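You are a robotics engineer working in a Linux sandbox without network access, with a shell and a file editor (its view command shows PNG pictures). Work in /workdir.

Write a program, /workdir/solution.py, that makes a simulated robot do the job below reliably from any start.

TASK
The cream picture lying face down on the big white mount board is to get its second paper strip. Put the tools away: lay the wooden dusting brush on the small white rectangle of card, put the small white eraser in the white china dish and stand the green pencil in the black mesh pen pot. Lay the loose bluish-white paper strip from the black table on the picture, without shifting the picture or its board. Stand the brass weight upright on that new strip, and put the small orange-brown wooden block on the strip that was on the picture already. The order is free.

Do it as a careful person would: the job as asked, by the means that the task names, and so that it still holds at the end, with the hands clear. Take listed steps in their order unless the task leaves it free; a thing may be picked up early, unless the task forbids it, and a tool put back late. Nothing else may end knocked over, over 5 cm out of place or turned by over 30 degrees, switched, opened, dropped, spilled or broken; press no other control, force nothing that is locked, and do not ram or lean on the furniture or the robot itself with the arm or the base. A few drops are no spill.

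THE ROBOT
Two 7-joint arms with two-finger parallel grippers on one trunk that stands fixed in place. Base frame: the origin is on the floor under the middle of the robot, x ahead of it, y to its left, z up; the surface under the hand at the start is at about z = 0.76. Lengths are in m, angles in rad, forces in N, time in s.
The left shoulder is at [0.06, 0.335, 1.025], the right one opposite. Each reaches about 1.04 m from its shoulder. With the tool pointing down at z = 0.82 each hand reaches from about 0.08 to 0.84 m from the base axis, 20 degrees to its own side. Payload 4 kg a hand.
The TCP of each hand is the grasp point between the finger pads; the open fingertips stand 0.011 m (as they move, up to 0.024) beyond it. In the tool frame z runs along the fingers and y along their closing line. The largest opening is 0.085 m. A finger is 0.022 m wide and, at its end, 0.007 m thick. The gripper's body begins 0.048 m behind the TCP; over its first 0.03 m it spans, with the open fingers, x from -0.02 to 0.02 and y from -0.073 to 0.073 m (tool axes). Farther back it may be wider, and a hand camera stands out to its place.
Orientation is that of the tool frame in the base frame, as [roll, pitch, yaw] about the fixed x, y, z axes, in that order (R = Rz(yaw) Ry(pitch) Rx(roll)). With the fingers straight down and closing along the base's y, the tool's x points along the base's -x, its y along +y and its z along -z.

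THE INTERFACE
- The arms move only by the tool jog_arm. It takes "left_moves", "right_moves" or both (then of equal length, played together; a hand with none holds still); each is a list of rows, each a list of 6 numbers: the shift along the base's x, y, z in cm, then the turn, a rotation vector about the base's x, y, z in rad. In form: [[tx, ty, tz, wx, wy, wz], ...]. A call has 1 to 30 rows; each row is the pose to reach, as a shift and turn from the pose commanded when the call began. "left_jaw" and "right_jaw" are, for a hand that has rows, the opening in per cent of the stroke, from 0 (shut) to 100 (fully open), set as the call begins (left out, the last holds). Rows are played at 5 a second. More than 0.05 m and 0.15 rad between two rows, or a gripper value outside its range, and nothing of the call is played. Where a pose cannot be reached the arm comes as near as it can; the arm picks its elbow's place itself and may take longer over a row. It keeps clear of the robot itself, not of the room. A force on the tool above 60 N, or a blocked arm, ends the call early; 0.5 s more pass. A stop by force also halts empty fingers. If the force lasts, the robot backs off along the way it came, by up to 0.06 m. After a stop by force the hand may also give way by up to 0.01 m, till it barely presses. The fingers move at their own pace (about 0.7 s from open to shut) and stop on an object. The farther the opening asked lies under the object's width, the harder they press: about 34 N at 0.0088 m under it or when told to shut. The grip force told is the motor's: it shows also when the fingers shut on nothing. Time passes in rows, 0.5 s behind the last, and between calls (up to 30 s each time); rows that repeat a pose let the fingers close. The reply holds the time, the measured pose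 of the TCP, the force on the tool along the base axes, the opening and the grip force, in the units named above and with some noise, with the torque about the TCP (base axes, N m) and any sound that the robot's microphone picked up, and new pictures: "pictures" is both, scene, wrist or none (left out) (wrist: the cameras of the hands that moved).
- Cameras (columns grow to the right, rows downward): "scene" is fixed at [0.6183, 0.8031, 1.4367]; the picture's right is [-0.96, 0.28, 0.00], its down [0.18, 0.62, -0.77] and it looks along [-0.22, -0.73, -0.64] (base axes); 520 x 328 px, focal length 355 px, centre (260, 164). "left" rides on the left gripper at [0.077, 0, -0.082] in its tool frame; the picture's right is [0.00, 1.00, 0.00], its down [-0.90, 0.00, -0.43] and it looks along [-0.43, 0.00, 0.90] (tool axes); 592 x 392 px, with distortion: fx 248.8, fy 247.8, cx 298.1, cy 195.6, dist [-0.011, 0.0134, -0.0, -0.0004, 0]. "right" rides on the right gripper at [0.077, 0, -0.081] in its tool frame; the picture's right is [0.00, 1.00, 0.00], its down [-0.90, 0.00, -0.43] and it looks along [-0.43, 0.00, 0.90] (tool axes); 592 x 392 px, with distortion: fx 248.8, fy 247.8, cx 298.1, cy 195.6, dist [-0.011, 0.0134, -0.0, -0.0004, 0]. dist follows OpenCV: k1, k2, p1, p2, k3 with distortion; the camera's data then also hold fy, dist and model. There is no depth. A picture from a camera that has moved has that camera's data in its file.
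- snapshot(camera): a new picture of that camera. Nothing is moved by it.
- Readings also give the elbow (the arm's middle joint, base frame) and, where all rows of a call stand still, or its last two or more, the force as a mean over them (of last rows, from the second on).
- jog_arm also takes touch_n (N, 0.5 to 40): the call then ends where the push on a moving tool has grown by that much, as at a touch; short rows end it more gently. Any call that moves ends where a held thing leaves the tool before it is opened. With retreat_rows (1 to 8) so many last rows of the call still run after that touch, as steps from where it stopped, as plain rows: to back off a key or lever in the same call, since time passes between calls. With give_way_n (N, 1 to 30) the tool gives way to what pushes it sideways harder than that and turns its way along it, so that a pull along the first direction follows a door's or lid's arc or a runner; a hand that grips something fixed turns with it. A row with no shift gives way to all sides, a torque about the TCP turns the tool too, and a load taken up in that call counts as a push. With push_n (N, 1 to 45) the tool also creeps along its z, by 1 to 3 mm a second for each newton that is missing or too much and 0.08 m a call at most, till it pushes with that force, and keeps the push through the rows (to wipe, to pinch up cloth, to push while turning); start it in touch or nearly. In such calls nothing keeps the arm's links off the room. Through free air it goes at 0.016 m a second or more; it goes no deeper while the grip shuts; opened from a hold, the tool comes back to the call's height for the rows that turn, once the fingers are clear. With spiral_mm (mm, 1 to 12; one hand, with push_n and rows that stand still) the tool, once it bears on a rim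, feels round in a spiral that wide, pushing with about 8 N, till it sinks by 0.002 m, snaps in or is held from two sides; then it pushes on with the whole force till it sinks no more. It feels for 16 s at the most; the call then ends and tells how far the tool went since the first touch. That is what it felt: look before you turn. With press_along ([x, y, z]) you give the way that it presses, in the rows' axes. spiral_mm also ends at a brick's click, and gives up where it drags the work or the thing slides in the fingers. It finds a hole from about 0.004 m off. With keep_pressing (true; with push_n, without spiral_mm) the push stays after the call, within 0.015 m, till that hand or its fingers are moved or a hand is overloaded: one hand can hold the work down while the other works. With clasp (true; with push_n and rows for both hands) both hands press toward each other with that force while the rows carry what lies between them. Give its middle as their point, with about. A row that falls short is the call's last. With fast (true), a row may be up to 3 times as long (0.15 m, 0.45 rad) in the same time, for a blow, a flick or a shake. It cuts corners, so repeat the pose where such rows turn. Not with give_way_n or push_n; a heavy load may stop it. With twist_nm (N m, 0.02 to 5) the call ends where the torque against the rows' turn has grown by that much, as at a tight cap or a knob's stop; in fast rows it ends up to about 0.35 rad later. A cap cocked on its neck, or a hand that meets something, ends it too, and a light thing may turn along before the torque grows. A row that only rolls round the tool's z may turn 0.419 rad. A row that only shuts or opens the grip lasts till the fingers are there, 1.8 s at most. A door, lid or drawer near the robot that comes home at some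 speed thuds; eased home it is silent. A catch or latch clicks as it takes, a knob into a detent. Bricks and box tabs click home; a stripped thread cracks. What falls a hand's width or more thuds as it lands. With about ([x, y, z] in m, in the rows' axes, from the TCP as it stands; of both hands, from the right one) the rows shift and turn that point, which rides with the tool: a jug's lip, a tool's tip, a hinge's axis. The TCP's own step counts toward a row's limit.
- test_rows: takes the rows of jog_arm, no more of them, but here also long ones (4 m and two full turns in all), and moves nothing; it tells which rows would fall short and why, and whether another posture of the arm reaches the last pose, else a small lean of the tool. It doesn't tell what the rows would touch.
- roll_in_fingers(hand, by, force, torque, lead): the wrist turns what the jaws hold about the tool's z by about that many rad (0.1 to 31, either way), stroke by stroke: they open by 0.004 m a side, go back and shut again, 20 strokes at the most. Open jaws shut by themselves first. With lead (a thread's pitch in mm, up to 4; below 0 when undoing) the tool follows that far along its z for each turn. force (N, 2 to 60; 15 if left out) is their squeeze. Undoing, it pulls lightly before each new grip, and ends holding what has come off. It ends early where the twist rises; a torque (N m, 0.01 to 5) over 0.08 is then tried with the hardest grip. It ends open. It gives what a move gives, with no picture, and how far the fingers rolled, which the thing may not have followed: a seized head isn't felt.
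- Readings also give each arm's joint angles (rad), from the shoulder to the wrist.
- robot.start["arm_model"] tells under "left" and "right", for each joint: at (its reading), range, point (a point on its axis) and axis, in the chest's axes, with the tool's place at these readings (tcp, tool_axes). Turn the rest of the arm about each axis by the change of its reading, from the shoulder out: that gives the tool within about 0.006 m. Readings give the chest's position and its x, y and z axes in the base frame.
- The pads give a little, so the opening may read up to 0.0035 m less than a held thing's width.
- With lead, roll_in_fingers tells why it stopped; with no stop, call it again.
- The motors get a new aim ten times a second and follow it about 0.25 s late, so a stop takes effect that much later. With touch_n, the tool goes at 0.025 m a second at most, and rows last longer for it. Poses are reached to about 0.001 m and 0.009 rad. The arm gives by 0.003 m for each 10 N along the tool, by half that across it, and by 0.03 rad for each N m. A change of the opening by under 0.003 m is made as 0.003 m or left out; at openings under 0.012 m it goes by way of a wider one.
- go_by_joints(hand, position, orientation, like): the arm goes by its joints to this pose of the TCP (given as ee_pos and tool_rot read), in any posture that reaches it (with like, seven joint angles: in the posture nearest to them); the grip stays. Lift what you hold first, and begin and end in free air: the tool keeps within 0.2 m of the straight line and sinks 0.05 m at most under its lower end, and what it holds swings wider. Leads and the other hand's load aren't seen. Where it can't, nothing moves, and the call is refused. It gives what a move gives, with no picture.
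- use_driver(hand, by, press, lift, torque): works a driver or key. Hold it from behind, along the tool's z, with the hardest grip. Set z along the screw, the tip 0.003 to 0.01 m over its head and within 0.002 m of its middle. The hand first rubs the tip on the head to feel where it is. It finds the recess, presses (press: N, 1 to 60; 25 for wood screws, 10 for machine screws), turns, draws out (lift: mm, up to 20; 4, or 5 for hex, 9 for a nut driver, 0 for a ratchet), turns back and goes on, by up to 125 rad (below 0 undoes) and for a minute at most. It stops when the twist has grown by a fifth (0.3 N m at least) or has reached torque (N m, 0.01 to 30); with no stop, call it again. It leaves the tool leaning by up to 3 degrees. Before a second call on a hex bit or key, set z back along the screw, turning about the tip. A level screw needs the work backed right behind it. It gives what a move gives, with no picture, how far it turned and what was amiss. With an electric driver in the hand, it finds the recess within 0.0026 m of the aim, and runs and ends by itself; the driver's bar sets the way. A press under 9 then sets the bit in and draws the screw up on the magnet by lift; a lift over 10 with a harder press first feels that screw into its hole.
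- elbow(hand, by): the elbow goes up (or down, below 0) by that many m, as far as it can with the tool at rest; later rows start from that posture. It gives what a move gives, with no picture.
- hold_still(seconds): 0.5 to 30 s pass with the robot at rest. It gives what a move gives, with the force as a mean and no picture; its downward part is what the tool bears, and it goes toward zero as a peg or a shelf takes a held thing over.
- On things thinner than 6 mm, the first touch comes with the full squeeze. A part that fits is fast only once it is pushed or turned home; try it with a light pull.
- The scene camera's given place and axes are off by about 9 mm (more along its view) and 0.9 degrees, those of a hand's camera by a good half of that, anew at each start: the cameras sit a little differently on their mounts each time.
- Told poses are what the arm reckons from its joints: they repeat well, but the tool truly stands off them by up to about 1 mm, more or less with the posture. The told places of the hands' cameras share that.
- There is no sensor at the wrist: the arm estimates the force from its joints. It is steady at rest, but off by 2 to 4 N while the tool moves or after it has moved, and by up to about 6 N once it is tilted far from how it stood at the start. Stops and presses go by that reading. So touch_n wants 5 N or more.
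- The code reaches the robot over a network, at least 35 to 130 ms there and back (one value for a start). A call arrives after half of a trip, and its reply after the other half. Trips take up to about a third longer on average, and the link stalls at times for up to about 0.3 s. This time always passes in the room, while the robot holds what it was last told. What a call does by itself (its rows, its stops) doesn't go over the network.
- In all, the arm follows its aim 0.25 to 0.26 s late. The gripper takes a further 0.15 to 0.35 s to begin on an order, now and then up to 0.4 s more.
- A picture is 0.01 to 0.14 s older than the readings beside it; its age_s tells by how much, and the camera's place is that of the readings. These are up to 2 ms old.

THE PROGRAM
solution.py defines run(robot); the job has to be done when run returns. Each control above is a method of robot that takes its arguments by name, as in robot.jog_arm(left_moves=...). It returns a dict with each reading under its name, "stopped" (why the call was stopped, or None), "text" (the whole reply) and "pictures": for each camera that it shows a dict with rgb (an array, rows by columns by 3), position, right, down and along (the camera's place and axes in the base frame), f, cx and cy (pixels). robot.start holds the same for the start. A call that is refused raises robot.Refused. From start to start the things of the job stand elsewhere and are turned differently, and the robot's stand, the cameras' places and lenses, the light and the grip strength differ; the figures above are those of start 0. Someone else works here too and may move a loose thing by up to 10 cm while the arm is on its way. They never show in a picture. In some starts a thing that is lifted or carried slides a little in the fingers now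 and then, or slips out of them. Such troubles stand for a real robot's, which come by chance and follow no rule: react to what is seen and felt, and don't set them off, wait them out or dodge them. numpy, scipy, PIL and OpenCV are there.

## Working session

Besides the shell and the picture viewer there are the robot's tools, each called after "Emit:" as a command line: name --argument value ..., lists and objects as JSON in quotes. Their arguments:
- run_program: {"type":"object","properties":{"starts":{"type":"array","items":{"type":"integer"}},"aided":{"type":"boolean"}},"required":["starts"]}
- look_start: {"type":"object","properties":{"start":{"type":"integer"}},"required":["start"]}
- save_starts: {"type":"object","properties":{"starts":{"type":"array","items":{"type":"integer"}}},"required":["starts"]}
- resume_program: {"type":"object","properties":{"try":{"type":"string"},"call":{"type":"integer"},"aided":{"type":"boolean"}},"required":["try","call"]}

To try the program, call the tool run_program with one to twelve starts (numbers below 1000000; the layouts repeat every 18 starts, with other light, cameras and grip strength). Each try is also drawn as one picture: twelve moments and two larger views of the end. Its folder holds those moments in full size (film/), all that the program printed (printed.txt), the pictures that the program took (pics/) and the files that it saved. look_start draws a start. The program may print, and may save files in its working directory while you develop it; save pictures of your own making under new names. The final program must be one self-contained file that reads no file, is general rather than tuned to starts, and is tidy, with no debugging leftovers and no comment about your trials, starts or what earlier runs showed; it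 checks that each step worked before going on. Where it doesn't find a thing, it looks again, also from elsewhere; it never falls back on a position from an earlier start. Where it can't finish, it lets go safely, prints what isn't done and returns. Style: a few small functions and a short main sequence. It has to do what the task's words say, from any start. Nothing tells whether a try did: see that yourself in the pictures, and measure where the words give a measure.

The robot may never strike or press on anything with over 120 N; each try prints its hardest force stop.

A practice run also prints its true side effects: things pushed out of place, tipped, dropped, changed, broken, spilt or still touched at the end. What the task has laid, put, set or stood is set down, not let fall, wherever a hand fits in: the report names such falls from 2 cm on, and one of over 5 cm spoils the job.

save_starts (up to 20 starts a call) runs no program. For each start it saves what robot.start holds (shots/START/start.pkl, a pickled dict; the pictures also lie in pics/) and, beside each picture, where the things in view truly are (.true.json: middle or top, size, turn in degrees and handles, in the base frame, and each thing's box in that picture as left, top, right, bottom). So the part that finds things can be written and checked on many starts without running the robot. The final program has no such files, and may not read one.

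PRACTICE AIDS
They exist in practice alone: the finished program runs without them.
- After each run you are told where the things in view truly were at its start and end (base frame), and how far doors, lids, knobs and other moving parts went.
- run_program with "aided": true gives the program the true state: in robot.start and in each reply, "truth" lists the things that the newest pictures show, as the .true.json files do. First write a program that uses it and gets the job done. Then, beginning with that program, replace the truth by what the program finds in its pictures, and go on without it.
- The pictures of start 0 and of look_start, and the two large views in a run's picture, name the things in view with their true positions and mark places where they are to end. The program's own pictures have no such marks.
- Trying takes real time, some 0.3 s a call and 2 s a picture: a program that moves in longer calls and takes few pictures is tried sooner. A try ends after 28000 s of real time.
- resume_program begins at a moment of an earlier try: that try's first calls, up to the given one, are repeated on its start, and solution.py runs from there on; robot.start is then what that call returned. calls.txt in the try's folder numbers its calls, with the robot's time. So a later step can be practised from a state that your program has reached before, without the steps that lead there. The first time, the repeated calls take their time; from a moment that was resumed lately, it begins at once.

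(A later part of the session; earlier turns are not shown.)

View /workdir/v/m.png

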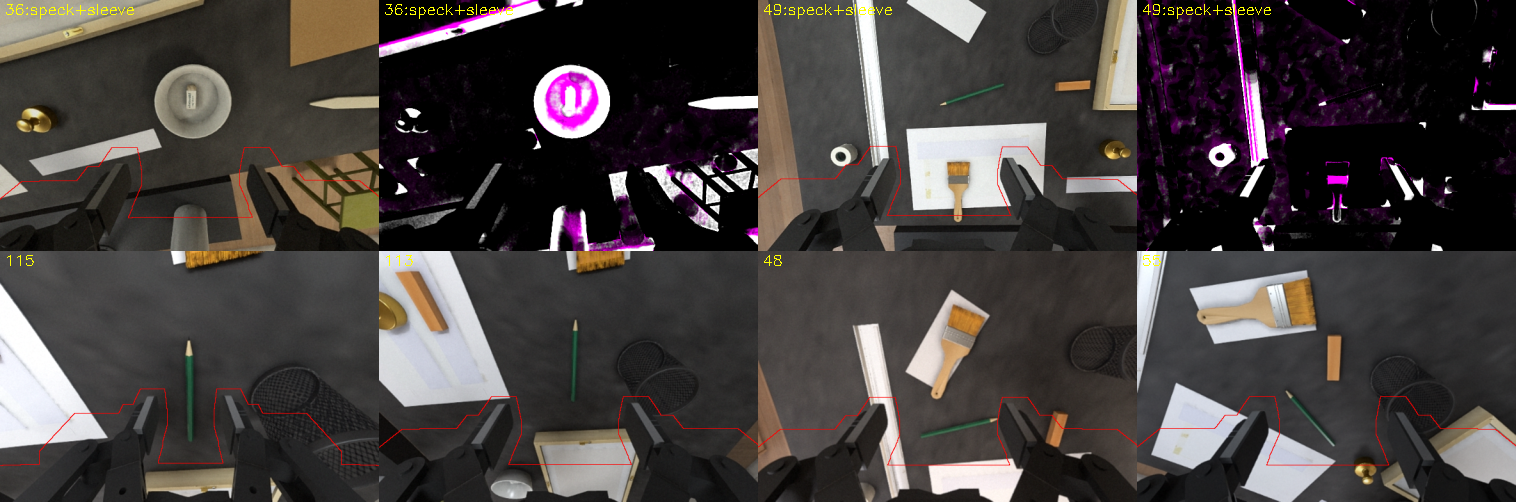

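```bash
cd /workdir && cat mk.sh && wc -l src/*.py && cat src/a_motion.py
```

```text
cd /workdir; cat src/a_motion.py src/b_vision.py src/c_bench.py src/d_jobs.py > solution.py
[ "$1" = final ] || { cat src/x_dev.py >> solution.py; [ -n "$1" ] && echo "DEV.update($1)" >> solution.py; }
python3 -c "import ast;ast.parse(open('/workdir/solution.py').read())"; wc -l solution.py
  195 src/a_motion.py
  285 src/b_vision.py
  156 src/c_bench.py
  312 src/d_jobs.py
   41 src/x_collect.py
   65 src/x_dev.py
 1054 total
"""Tidy the framing table, lay the second paper strip on the picture and weigh both strips down."""
from dataclasses import dataclass
from functools import cache
from itertools import product
from typing import Callable, NamedTuple

import cv2
import numpy as np
from scipy import ndimage
from scipy.optimize import least_squares, minimize
from scipy.spatial.transform import Rotation

TABLE_Z = 0.76
STROKE = 0.085
UP = np.array([0.0, 0.0, 1.0])
FINGERS_DOWN = np.diag([1.0, -1.0, -1.0])


class Setback(Exception):
    """A step did not work out; it may be tried again after a new look."""


# ---------------------------------------------------------------- geometry

def turn(vector):
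    return Rotation.from_rotvec(vector).as_matrix()


def wrap(angle, period=2 * np.pi):
    return (angle + period / 2) % period - period / 2


def heading(yaw):
    return np.array([np.cos(yaw), np.sin(yaw), 0.0])


def bearing(vector):
    return np.arctan2(vector[1], vector[0])


def attitude(yaw, pitch=0.0):
    """Tool axes with the camera's side towards yaw and the fingers leaning that way by pitch."""
    return turn(UP * yaw) @ turn([0, -pitch, 0]) @ FINGERS_DOWN


class Pose(NamedTuple):
    pos: np.ndarray
    rot: np.ndarray

    def __matmul__(self, inner):
        return Pose(self.place(inner.pos), self.rot @ inner.rot)

    def place(self, points):
        return self.pos + points @ self.rot.T

    def raised(self, height):
        return Pose(self.pos + UP * height, self.rot)


def finger_reach(opening):
    """How far the fingertips stand beyond the TCP; they swing on 57 mm links."""
    return np.sqrt(0.057 ** 2 - ((opening - 0.0125) / 2) ** 2) - 0.0326


def hand_boxes(opening):
    """The hand as boxes (low corner, high corner) in tool axes; the first six are the fingers."""
    tip, half = finger_reach(opening), opening / 2
    boxes = []
    for width, thick, back, front in ((0.011, 0.008, 0.02, 0), (0.012, 0.014, 0.038, 0.02), (0.02, 0.032, 0.06, 0.038)):
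        boxes += [[(-width, half, tip - back), (width, half + thick, tip - front)],
                  [(-width, -half - thick, tip - back), (width, -half, tip - front)]]
    return np.array(boxes + [[(-0.02, -0.075, -0.095), (0.02, 0.075, -0.044)],
                             [(-0.047, -0.047, -0.35), (0.047, 0.047, -0.07)],
                             [(0.04, -0.028, -0.13), (0.11, 0.028, -0.062)],
                             [(-0.085, -0.048, -0.2), (-0.04, 0.048, -0.11)]])


def lattice(box):
    """Points that fill a box, at most 2 cm apart."""
    return np.array(list(product(*(np.linspace(a, b, int((b - a) / 0.02) + 2) for a, b in zip(*box)))))


@cache
def hand_points(opening):
    return np.concatenate([lattice(box) for box in hand_boxes(opening)])


# ---------------------------------------------------------------- moving

class Arm:
    """One arm: its readings, its reach and its moves to absolute poses."""

    def __init__(self, robot, name):
        self.robot, self.name = robot, name
        model = robot.start["arm_model"][name]
        joints = np.array(model["point"])
        self.shoulder = joints[1] + robot.start["chest position"]
        self.upper, self.fore = np.linalg.norm(joints[[3, 5]] - joints[[1, 3]], axis=1)
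        self.hand = np.linalg.norm(model["tcp"] - joints[5])
        self.sense = np.sign(model["axis"][0][2])
        self.side = np.sign(self.shoulder[1])
        self.mount = np.zeros(6)
        self.load = []
        self.read(robot.start)

    def read(self, reply):
        self.pos = np.array(reply[self.name + "_ee_pos"])
        self.rot = Rotation.from_euler("xyz", reply[self.name + "_tool_rot"]).as_matrix()
        self.pose = Pose(self.pos, self.rot)
        self.opening = reply[self.name + "_gripper_width"]
        self.joints = reply[self.name + "_joint angles"]
        self.stopped = reply["stopped"]
        return reply

    def split(self, pos, rot):
        """An attitude as its lean from the vertical and its twist from the arm's own direction."""
        axis = np.cross(-UP, rot[:, 2])
        lean = axis / max(np.linalg.norm(axis), 1e-9) * np.arccos(np.clip(-rot[2, 2], -1, 1))
        yaw = bearing((turn(-lean) @ rot)[:, 0])
        return lean, wrap(yaw - bearing(pos - self.hand * rot[:, 2] - self.shoulder))

    def join(self, pos, lean, twist):
        wrist = pos + self.hand * turn(lean)[:, 2]
        return turn(lean) @ attitude(twist + bearing(wrist - self.shoulder))

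    def within_reach(self, pos, rot):
        """The place nearest to pos at which the arm is neither stretched, folded up nor bent backwards."""
        span = pos - self.hand * rot[:, 2] - self.shoulder
        out, height = np.hypot(*span[:2]), span[2]
        folded, stretched = np.sqrt(np.maximum(np.square([0.26, self.upper + self.fore - 0.008]) - height ** 2, 0))
        upright = 0.12 * self.upper + np.sqrt(max(self.fore ** 2 - (0.993 * self.upper - height) ** 2, 0))
        return pos + heading(bearing(span)) * (np.clip(out, max(folded, upright), stretched) - out)

    def posture(self, pos, rot):
        """Joint angles for a pose, with the elbow straight above the line from shoulder to wrist."""
        span = pos - self.hand * rot[:, 2] - self.shoulder
        cosine = (span @ span - self.upper ** 2 - self.fore ** 2) / (2 * self.upper * self.fore)
        elbow = np.arccos(np.clip(cosine, -1, 1))
        lift = np.arctan2(np.hypot(*span[:2]), span[2]) - np.angle(self.upper + self.fore * np.exp(1j * elbow))
        wrist = (turn(UP * bearing(span)) @ turn([0, lift + elbow, 0])).T @ rot @ turn(UP * np.pi)
        swivel = wrap(bearing(wrist[:, 2]), np.pi)
        wrist = turn(-UP * swivel) @ wrist
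        bend, roll = np.arctan2(wrist[0, 2], wrist[2, 2]), np.arctan2(wrist[1, 0], wrist[1, 1])
        return np.array([-bearing(span), lift, 0, elbow, swivel, bend, roll]) * np.resize([-self.sense, 1], 7)

    def reaches(self, pos, rot):
        return (np.allclose(self.within_reach(pos, rot), pos) and abs(self.split(pos, rot)[1]) < 2.7
                and (np.abs(self.posture(pos, rot)[5:]) < [1.95, 2.8]).all())

    def path(self, waypoints, step):
        """Poses from here through the waypoints; the wrist never twists across its end stop."""
        lean, twist = self.split(self.pos, self.rot)
        wrist_roll = self.sense * (self.joints[6] + self.joints[4] * np.cos(self.joints[5]))
        state = np.r_[self.pos, lean, wrist_roll + wrap(twist - wrist_roll)]
        poses = [(self.pos, self.rot)]
        for pos, rot in waypoints:
            lean, twist = self.split(pos, rot)
            goal = np.r_[pos, lean, twist]
            fine = [(s[:3], self.join(s[:3], s[3:6], s[6])) for s in np.linspace(state, goal, 41)]
            cost = [max(np.linalg.norm(p - q) / step, Rotation.from_matrix(r @ s.T).magnitude() / 0.135)
                    for (p, r), (q, s) in zip(fine, fine[1:])]
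            spent = np.r_[0, np.cumsum(np.add(cost, 1e-6))]
            for mark in np.linspace(0, spent[-1], int(spent[-1]) + 2)[1:]:
                s = state + (goal - state) * np.interp(mark, spent, np.linspace(0, 1, 41))
                poses.append((s[:3], self.join(s[:3], s[3:6], s[6])))
            state = goal
        return [Pose(self.within_reach(pos, rot), rot) for pos, rot in poses[1:]]

    def row(self, pos, rot):
        return np.r_[(pos - self.pos) * 100, Rotation.from_matrix(rot @ self.rot.T).as_rotvec()].tolist()

    def jog(self, rows, opening=None, **options):
        if opening is not None:
            options[self.name + "_jaw"] = float(np.clip(opening / STROKE * 100, 0, 100))
        return self.read(self.robot.jog_arm(**{self.name + "_moves": rows}, **options))

    def move(self, *waypoints, step=0.04, opening=None, **options):
        """Follow the waypoints; False if the move was stopped on the way."""
        poses = self.path(waypoints, step)
        while poses:
            rows = [self.row(*pose) for pose in poses[:30]]
            count = next((i for i, row in enumerate(rows) if np.linalg.norm(row[3:]) > 2.6), len(rows))
            self.jog(rows[:count], opening, **options)
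            if self.stopped:
                return False
            poses, opening = poses[count:], None
        return True

    def grip(self, opening):
        self.jog([[0] * 6], opening)

    def swing(self, pos, rot):
        """Go by the joints into the usual posture for a pose."""
        self.read(self.robot.go_by_joints(hand=self.name, position=pos.tolist(), like=self.posture(pos, rot).tolist(),
                                          orientation=Rotation.from_matrix(rot).as_euler("xyz").tolist()))
```

```bash
cd /workdir && cat src/b_vision.py
```

```text
# ---------------------------------------------------------------- seeing

def ramp(x, low, high):
    return np.clip((x - low) / (high - low), 0, 1)


def blur(image, sigma):
    return cv2.GaussianBlur(image, (0, 0), max(sigma, 0.3))


class View:
    """One picture from a hand camera, with the maps of colour and texture that things are found by."""

    def __init__(self, picture, arm):
        self.picture, self.arm = picture, arm
        self.told_axes = np.array([picture["right"], picture["down"], picture["along"]])
        rgb = picture["rgb"].astype(np.float32)
        self.clear = np.ones(rgb.shape[:2], np.uint8)
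        for points in [lattice(box) for box in hand_boxes(arm.opening)[:7]] + arm.load:
            outline = self.project(arm.pos + points @ arm.rot.T, np.zeros(6))
            cv2.fillConvexPoly(self.clear, cv2.convexHull(outline.clip(-3e3, 3e3).astype(np.int32)), 0)
        self.clear = cv2.erode(self.clear, np.ones((21, 21), np.uint8)).astype(np.float32)
        soft = blur(rgb, 1.5)
        neutral = (np.ptp(soft, axis=2) < 0.25 * soft.max(2)) & (soft.max(2) < 250) & (self.clear > 0)
        cast = np.median(soft[neutral] / (soft[neutral].mean(1, keepdims=True) + 0.1), axis=0)
        self.rgb = blur(rgb / cast, 0.6)
        self.hue, self.sat, self.value = cv2.split(cv2.cvtColor(self.rgb, cv2.COLOR_RGB2HSV))
        self.grey = self.rgb[..., 1]
        self.pixel = (self.eye[2] - TABLE_Z) / picture["f"]
        self.maps = {}

    @property
    def eye(self):
        return self.pose(self.arm.mount)[0]

    def pose(self, mount):
        """The camera's place and axes, corrected by the mount's shift and turn (in camera axes)."""
        return self.picture["position"] + mount[:3] @ self.told_axes, turn(mount[3:]) @ self.told_axes

    def project(self, points, mount=None):
        eye, axes = self.pose(self.arm.mount if mount is None else mount)
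        local = (points - eye) @ axes.T
        flat = local[..., :2] / np.maximum(local[..., 2:], 0.005)
        radius = np.minimum((flat ** 2).sum(-1, keepdims=True), 3)
        lens = self.picture
        k1, k2 = lens.get("dist", (0, 0))[:2]
        focal = [lens["f"], lens.get("fy", lens["f"])]
        return flat * (1 + k1 * radius + k2 * radius ** 2) * focal + [lens["cx"], lens["cy"]]

    def sample(self, image, points, mount=None):
        """Values of an image at points of the room; 0 outside the picture."""
        pixels = self.project(points, mount)
        return ndimage.map_coordinates(image, [pixels[..., 1], pixels[..., 0]], order=1)

    def surroundings(self, size):
        window = min(int(size / self.pixel) | 1, 151)
        return cv2.medianBlur(self.grey.clip(0, 255).astype(np.uint8), max(window, 3)).astype(np.float32)

    def tint(self, low, high, soft, dull, vivid):
        hue = ramp(self.hue, low - soft, low) * ramp(self.hue, high + soft, high)
        return hue * ramp(self.sat, dull, vivid) * ramp(self.value, 55, 85)

    def map(self, name):
        if name not in self.maps:
            self.maps[name] = MAPS[name](self).astype(np.float32)
        return self.maps[name]


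def speck_map(view, size):
    """Small pale things that stand out of the ground round them, once dark marks up to that size are filled."""
    def smoothed(operation, width):
        window = cv2.getStructuringElement(cv2.MORPH_ELLIPSE, (int(min(width / view.pixel, 81)) | 1,) * 2)
        return cv2.morphologyEx(shade, operation, window)

    shade = np.log(blur(view.grey, 0.0007 / view.pixel) + 20)
    spread = smoothed(cv2.MORPH_CLOSE, size) - smoothed(cv2.MORPH_OPEN, 0.03)
    return ramp(spread, 0.06, 0.18) * ramp(view.grey, 50, 80) * ramp(view.sat, 0.42, 0.32)


def wire_map(view):
    """Fine lines within dark ground."""
    ground = view.surroundings(0.012)
    lines = blur(np.abs(blur(view.grey, 0.0006 / view.pixel) - ground) / (ground + 10), 0.001 / view.pixel)
    dark = cv2.erode(ramp(view.value, 150, 110), np.ones((5, 5), np.uint8)) * ramp(view.sat, 0.45, 0.3)
    return ramp(lines, 0.02, 0.08) * dark


def bluish_map(view):
    """Paper that is bluer than the other paper in the picture."""
    red, green, blue = cv2.split(blur(view.rgb, 1.0))
    paper = view.map("white") > 0.9
    blueness = (blue - green) / (green + 10)
    plain = np.percentile(blueness[paper], 35) if paper.any() else 0
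    return ramp(blueness - plain, 0.005, 0.04) * view.map("white")


MAPS = {
    "bright": lambda v: ramp(v.grey, 90, 145),
    "white": lambda v: v.map("bright") * ramp(v.sat, 0.3, 0.2),
    "beige": lambda v: v.tint(26, 44, 8, 0.08, 0.2),
    "wood": lambda v: v.tint(28, 42, 6, 0.2, 0.36),
    "orange": lambda v: v.tint(20, 31, 3.5, 0.32, 0.48),
    "brass": lambda v: v.tint(38, 56, 5, 0.32, 0.48),
    "green": lambda v: ramp((v.grey - v.rgb[..., 0]) / (v.grey + 20), 0.04, 0.17) * ramp(v.hue, 195, 175),
    "speck": lambda v: speck_map(v, 0.035),
    "sleeve": lambda v: speck_map(v, 0.0),
    "wire": wire_map,
    "bluish": bluish_map,
}


def edge(polygon, low, high, count=10):
    """Points round an anticlockwise outline, as rows of x, y, outward normal, foot and top height."""
    rows = []
    for a, b in zip(np.array(polygon), np.roll(polygon, -1, axis=0)):
        normal = np.array([b[1] - a[1], a[0] - b[0]]) / np.linalg.norm(b - a)
        rows += [[*(a + (b - a) * (i + 0.5) / count), *normal, low, high] for i in range(count)]
    return np.array(rows)


def oblong(length, width, low, high, shift=0.0, count=10):
    return edge(np.array([(-1, -1), (1, -1), (1, 1), (-1, 1)]) * [length / 2, width / 2] + [shift, 0], low, high, count)


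def ring(radius, low, high, sense=1):
    angles = sense * np.linspace(0, 2 * np.pi, 60, endpoint=False)
    return edge(radius * np.c_[np.cos(angles), np.sin(angles)], low, high, 1)


def mirrored(side, low, high):
    return edge([(x, -y) for x, y in side] + side[::-1], low, high, 4)


@dataclass(eq=False)
class Kind:
    """What a thing looks like: its size, and its outlines under the names of the maps they stand out on."""
    name: str
    size: tuple
    parts: dict
    grain: float
    least: float
    period: float = np.pi

    @property
    def radius(self):
        return np.hypot(*self.size[:2]) / 2 if self.period else self.size[0] / 2

    def outside(self, place, points):
        """How far points lie outside the thing's footprint."""
        flat = np.abs(place.offset(points)[..., :2])
        if not self.period:
            return np.linalg.norm(flat, axis=-1) - self.radius
        return (flat - np.divide(self.size[:2], 2)).max(-1)


@dataclass
class Sighting:
    pos: np.ndarray
    yaw: float
    score: float = 1.0
    seen: float = 1.0

    def at(self, along, across=0.0, up=0.0):
        return self.pos + turn(UP * self.yaw) @ [along, across, up]

    def offset(self, points):
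        return (points - self.pos) @ turn(UP * self.yaw)


BRUSH_WOOD = [(-0.088, 0.005), (-0.077, 0.011), (-0.055, 0.0107), (-0.027, 0.0085), (0.001, 0.0115),
              (0.018, 0.026), (0.0275, 0.027)]
BRUSH_HAIR = [(0.052, 0.0275), (0.0875, 0.0295)]
BOARD = Kind("board", (0.365, 0.234, 0.002), {"bright": oblong(0.365, 0.234, 0.001, 0.001, count=25)}, 0.006, 0.62)
CARD = Kind("card", (0.17, 0.08, 0.001), {"bright": oblong(0.17, 0.08, 0.001, 0.001)}, 0.004, 0.66)
STRIP = Kind("loose strip", (0.297, 0.046, 0.001), {"white": oblong(0.297, 0.046, 0.001, 0.001)}, 0.004, 0.66)
OLD_STRIP = Kind("first strip", STRIP.size, {"bluish": oblong(0.297, 0.046, 0.002, 0.002)}, 0.005, 0.3)
NEW_STRIP = Kind("second strip", STRIP.size, OLD_STRIP.parts, 0.005, 0.3)
DISH = Kind("dish", (0.124, 0.124, 0.041), {"bright": ring(0.061, 0.039, 0.039)}, 0.004, 0.5, 0)
POT = Kind("pen pot", (0.08, 0.08, 0.098),
           {"wire": np.r_[ring(0.0425, 0.097, 0.097), ring(0.0345, 0.003, 0.003, -1)]}, 0.0035, 0.25, 0)
WEIGHT = Kind("weight", (0.05, 0.05, 0.044), {"brass": ring(0.0245, 0.017, 0.017)}, 0.003, 0.45, 0)
BLOCK = Kind("block", (0.075, 0.02, 0.014), {"orange": oblong(0.075, 0.02, 0.002, 0.014)}, 0.003, 0.5)
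PENCIL = Kind("pencil", (0.17, 0.008, 0.008), {"green": oblong(0.149, 0.0075, 0.004, 0.004, -0.0105),
              "beige": oblong(0.014, 0.006, 0.004, 0.004, 0.071, 2)}, 0.0025, 0.4, 2 * np.pi)
ERASER = Kind("eraser", (0.043, 0.017, 0.013), {"speck": oblong(0.048, 0.024, 0.004, 0.008),
              "sleeve": oblong(0.038, 0.018, 0.013, 0.013)}, 0.0025, 0.33)
BRUSH = Kind("brush", (0.175, 0.058, 0.01),
             {"wood": np.r_[mirrored(BRUSH_WOOD, 0.003, 0.009), mirrored(BRUSH_HAIR, 0.003, 0.008)]},
             0.003, 0.5, 2 * np.pi)


def outline_at(outline, pos, yaw, eye=None):
    """Points and outward normals of an outline in the room, as it shows from the eye."""
    spin = turn(UP * yaw)[:, :2].T
    points, normals = outline[:, :2] @ spin + pos, outline[:, 2:4] @ spin
    low, high = outline[:, 4:].T
    near_side = 0.5 if eye is None else ramp(((eye - points) * normals).sum(1), -0.005, 0.005)
    points[:, 2] += high + (low - high) * near_side
    return points, normals


def search(view, kind, centre, radius, allowed):
    """The best rough match of a thing's outlines on a grid over the table."""
    cell = kind.grain
    half = int(kind.radius / cell) + 4
    count = int(radius / cell) + half
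    steps = np.arange(-count, count + 1) * cell
    grid = np.stack(np.meshgrid(centre[0] + steps, centre[1] + steps, [TABLE_Z], indexing="ij"), -1)[:, :, 0]
    layers = []
    for name, outline in kind.parts.items():
        image = blur(view.map(name), 0.6 * cell / view.pixel) * view.clear
        heights = outline[:, 4:].mean(1)
        layers += [(view.sample(image, grid + UP * z) / len(outline), outline[heights == z]) for z in set(heights)]
    places = grid[half:-half, half:-half]
    barred = 9.0 * ~allowed(places)
    best = Sighting(places[0, 0], 0.0, -1.0)
    for yaw in np.linspace(0, kind.period, int(kind.period * half / 2) + 1, endpoint=False):
        score = -barred
        for layer, outline in layers:
            points, normals = outline_at(outline, 0, yaw)
            kernel = np.zeros((2 * half + 1,) * 2, np.float32)
            for sign in (1, -1):
                np.add.at(kernel, tuple(np.rint(points / cell - sign * normals).astype(int).T[:2] + half), sign)
            score = score + cv2.matchTemplate(layer, kernel, cv2.TM_CCORR) / len(kind.parts)
        top = np.unravel_index(score.argmax(), score.shape)
        if score[top] > best.score:
            best = Sighting(places[top], yaw, score[top])
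    return best


def refine(view, kind, rough):
    """Shift and turn a match to where the contrast across its outlines is greatest."""
    images = [blur(view.map(name), 0.6 * kind.grain / view.pixel) for name in kind.parts]

    def placed(x):
        x = x * kind.grain
        return Sighting(rough.at(x[0], x[1]), rough.yaw + x[2] / kind.radius * (kind.period > 0))

    def contrast(image, outline, sighting):
        points, normals = outline_at(outline, sighting.pos, sighting.yaw, view.eye)
        pairs = np.array([points - normals * kind.grain, points + normals * kind.grain])
        (inner, outer), seen = view.sample(image, pairs), view.sample(view.clear, pairs).min(0)
        return np.mean((inner - outer) * seen), seen.mean()

    def rating(x):
        return np.mean([contrast(*part, placed(x)) for part in zip(images, kind.parts.values())], axis=0)

    fit = minimize(lambda x: 2e-4 * (x @ x) - rating(x)[0], np.zeros(3), method="Nelder-Mead",
                   options={"initial_simplex": np.r_[np.zeros((1, 3)), np.eye(3)], "xatol": 0.03, "fatol": 1e-3})
    best = placed(fit.x)
    best.score, best.seen = rating(fit.x)
    return best


def detect(view, kind, centre, radius, allowed):
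    rough = search(view, kind, centre, radius, allowed)
    return refine(view, kind, rough) if rough.score > 0.4 * kind.least else rough


def calibrate(views, board):
    """Correct the hand cameras' mounts so that all views agree on the board; gives its true place."""
    arms = list(dict.fromkeys(view.arm for view in views))
    fields = []
    for view in views:
        paper = ndimage.binary_fill_holes(view.grey > 120)
        fields.append(ndimage.distance_transform_edt(~paper) - ndimage.distance_transform_edt(paper))
    fields = [blur(field - 0.5 * np.sign(field), 1.0) for field in fields]

    def misfit(x, used):
        points = outline_at(BOARD.parts["bright"], board.pos + [x[0], x[1], 0], board.yaw + x[2])[0]
        mounts = dict(zip(arms, x[4:].reshape(-1, 6)))
        gaps = [view.sample(field, points[use], mounts[view.arm]) - x[3] for view, field, use in zip(views, fields, used)]
        return np.concatenate(gaps + [x[4:] / np.tile([0.01] * 3 + [0.02] * 3, len(arms))])

    x = np.r_[np.zeros(4), np.concatenate([arm.mount for arm in arms])]
    for tolerance in (4.0, 0.5):
        points = outline_at(BOARD.parts["bright"], board.pos + [x[0], x[1], 0], board.yaw + x[2])[0]
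        inset = [cv2.erode(view.clear, np.ones((15, 15), np.uint8), borderValue=0) for view in views]
        used = [view.sample(clear, points) > 0.99 for view, clear in zip(views, inset)]
        x = least_squares(misfit, x, args=(used,), loss="cauchy", f_scale=tolerance, x_scale="jac").x
        for arm, mount in zip(arms, x[4:].reshape(-1, 6)):
            arm.mount = mount
    return Sighting(board.pos + [x[0], x[1], 0], board.yaw + x[2])
```

```bash
cd /workdir && cat src/c_bench.py
```

```text
# ---------------------------------------------------------------- keeping track of the table

CAMERA = np.array([0.077, 0.0, -0.082])
CELL = 0.005
GRID = np.stack(np.meshgrid(np.arange(0.1, 1.1, CELL), np.arange(-0.7, 0.8, CELL), [TABLE_Z], indexing="ij"), -1)[:, :, 0]
CLUTTER_HEIGHT = 0.032
FLOORS = {BOARD: 0.002, CARD: 0.001, DISH: 0.004}


class Bench:
    """Where things are, and the looks that keep this up to date."""

    def __init__(self, robot):
        self.robot = robot
        self.arms = [Arm(robot, "left"), Arm(robot, "right")]
        self.at = {}
        self.clutter = np.ones(GRID.shape[:2])

    def other(self, arm):
        return self.arms[arm is self.arms[0]]

    def frame(self, kind):
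        """A thing's pose, with the origin on what it lies on."""
        place = self.at[kind]
        floor = max((height for under, height in FLOORS.items()
                     if under in self.at and under.outside(self.at[under], place.pos) < 0), default=0)
        return Pose(place.at(0, 0, floor), turn(UP * place.yaw))

    def clearance(self, points, *ignored):
        """How far each point is from everything that stands on the table."""
        cells = np.moveaxis((points - GRID[0, 0])[..., :2] / CELL, -1, 0)
        height = points[..., 2] - TABLE_Z
        gaps = [np.maximum(ndimage.map_coordinates(self.clutter, cells, order=1, mode="nearest"), height - CLUTTER_HEIGHT)]
        gaps += [np.maximum(kind.outside(place, points), height - kind.size[2])
                 for kind, place in self.at.items() if kind.size[2] > 0.005 and kind not in ignored]
        return np.min(gaps, axis=0)

    def safe(self, pose):
        """The pose, raised if need be until the hand can swing over everything."""
        tallest = max(kind.size[2] for kind in [POT, *self.at])
        lowest = pose.place(hand_points(0.02))[:, 2].min()
        return pose.raised(max(TABLE_Z + tallest + 0.06 - lowest, 0))

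    def swing(self, arm, pose):
        """Take an empty hand up, and over to a place above the pose."""
        above = self.safe(arm.pose)
        if above.pos[2] > arm.pos[2] + 0.005:
            arm.move(above)
        pos, rot = self.safe(pose)
        arm.swing(arm.within_reach(pos, rot), rot)
        if arm.opening < STROKE - 0.005:
            arm.grip(STROKE)

    def park(self, arm):
        rest = Pose(arm.shoulder + [0.34, arm.side * 0.25, 0], attitude(arm.side * 0.6))
        if np.linalg.norm(arm.pos - rest.pos) > 0.05:
            self.swing(arm, rest)

    def travel(self, arm, pose):
        self.park(self.other(arm))
        self.swing(arm, pose)

    def view(self, arm):
        return View(self.robot.snapshot(camera=arm.name)["pictures"][arm.name], arm)

    def vantage(self, arm, point, distance, pitches=(0.2, 0.0, 0.4, -0.2, 0.6, 0.8, 1.0), aside=0.0):
        """A pose that has the point in good view of the hand's camera."""
        for pitch in pitches:
            rot = attitude(bearing(point - arm.shoulder) + aside, pitch)
            pose = self.safe(Pose(point - rot @ (CAMERA + distance * np.array([-0.25, 0, 0.97])), rot))
            if arm.reaches(*pose):
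                break
        return pose

    def look_at(self, point, distance=0.3, aside=0.0):
        arm = min(self.arms, key=lambda arm: np.linalg.norm(point - arm.shoulder))
        self.travel(arm, self.vantage(arm, point, distance, aside=aside))
        return self.view(arm)

    def sweep(self):
        """Views straight down that cover the table within reach."""
        for arm, out in product(self.arms[::-1], (0.53, 0.72)):
            rot = attitude(0, 0.3 if out < 0.6 else 0.44)
            self.travel(arm, Pose([out, 0.04 + arm.side * 0.26, TABLE_Z + 0.4] - rot @ CAMERA, rot))
            yield self.view(arm)

    def allowed(self, kind, places):
        """Where a thing that looks much like its surroundings may be."""
        if kind is ERASER:
            return (self.clearance(places, ERASER) > 0.005) | (DISH in self.at and DISH.outside(self.at[DISH], places) < -0.03)
        if kind in (OLD_STRIP, NEW_STRIP):
            twin = self.at.get(NEW_STRIP if kind is OLD_STRIP else OLD_STRIP)
            return (BOARD.outside(self.at[BOARD], places) < -0.02) & (twin is None or kind.outside(twin, places) > 0.01)
        return np.ones(places.shape[:-1], bool)

    def match(self, view, kind, centre, radius):
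        return detect(view, kind, centre, radius, lambda places: self.allowed(kind, places))

    def locate(self, view, kind, radius=0.13):
        """Find a thing at or near its last known place; gives how far it has moved, or None."""
        known = self.at[kind]
        near, found = refine(view, kind, known), self.match(view, kind, known.pos, radius)
        if near.score > max(found.score - 0.05, kind.least * max(near.seen, 0.4)):
            found = near
        elif found.score < kind.least:
            return None
        turned = wrap(found.yaw - known.yaw, kind.period) if kind.period else 0.0
        self.at[kind] = Sighting(found.pos, known.yaw + turned, found.score)
        return np.linalg.norm(found.pos - known.pos) + abs(turned) * kind.radius

    def spot(self, views, kind):
        """Find a thing anywhere in the views."""
        best = max((self.match(view, kind, view.eye, 0.4) for view in views), key=lambda found: found.score)
        if best.score > kind.least:
            self.at[kind] = best
        return best.score > kind.least

    def find(self, kind):
        """Look for a thing: where it was, from other sides, and all over the table."""
        for distance, aside in ((0.3, 0), (0.36, 0.9), (0.36, -0.9)) if kind in self.at else ():
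            if self.locate(self.look_at(self.at[kind].pos, distance, aside), kind, 0.2) is not None:
                return
        if any(self.spot([view], kind) for view in self.sweep()):
            return
        for y, x in product((0.4, 0.15, -0.1, -0.35), (0.4, 0.6, 0.8)):
            if self.spot([self.look_at(np.array([x, y, TABLE_Z]))], kind):
                return
        raise Setback(f"the {kind.name} is nowhere to be seen")

    def map_clutter(self, views):
        """Distances from whatever else shows pale on the black table."""
        points = GRID + UP * 0.025
        seen = np.array([view.sample(view.clear, points) > 0.99 for view in views])
        pale = np.array([view.sample(view.value, points) > 115 for view in views])
        solid = (pale | ~seen).all(0) & seen.any(0)
        for kind, place in self.at.items():
            solid &= kind.outside(place, GRID) > 0.02
        patches, _ = ndimage.label(solid)
        solid &= np.bincount(patches.ravel())[patches] * CELL ** 2 > 0.001
        self.clutter = (ndimage.distance_transform_edt(~solid) - 0.5) * CELL

    def survey(self):
        pictures = self.robot.start["pictures"]
        views = [View(pictures[arm.name], arm) for arm in self.arms] + list(self.sweep())
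        if not self.spot(views, BOARD):
            self.find(BOARD)
        for arm, distance, aside in zip(self.arms[::-1], (0.36, 0.3), (0.0, -1.3)):
            self.travel(arm, self.vantage(arm, self.at[BOARD].pos, distance, aside=aside))
            views.append(self.view(arm))
        self.at[BOARD] = calibrate(views, self.at[BOARD])
        for kind in (CARD, STRIP, OLD_STRIP, DISH, POT, WEIGHT, BLOCK, PENCIL, BRUSH):
            self.spot(views, kind)
        self.map_clutter(views)
        self.spot(views, ERASER)
```

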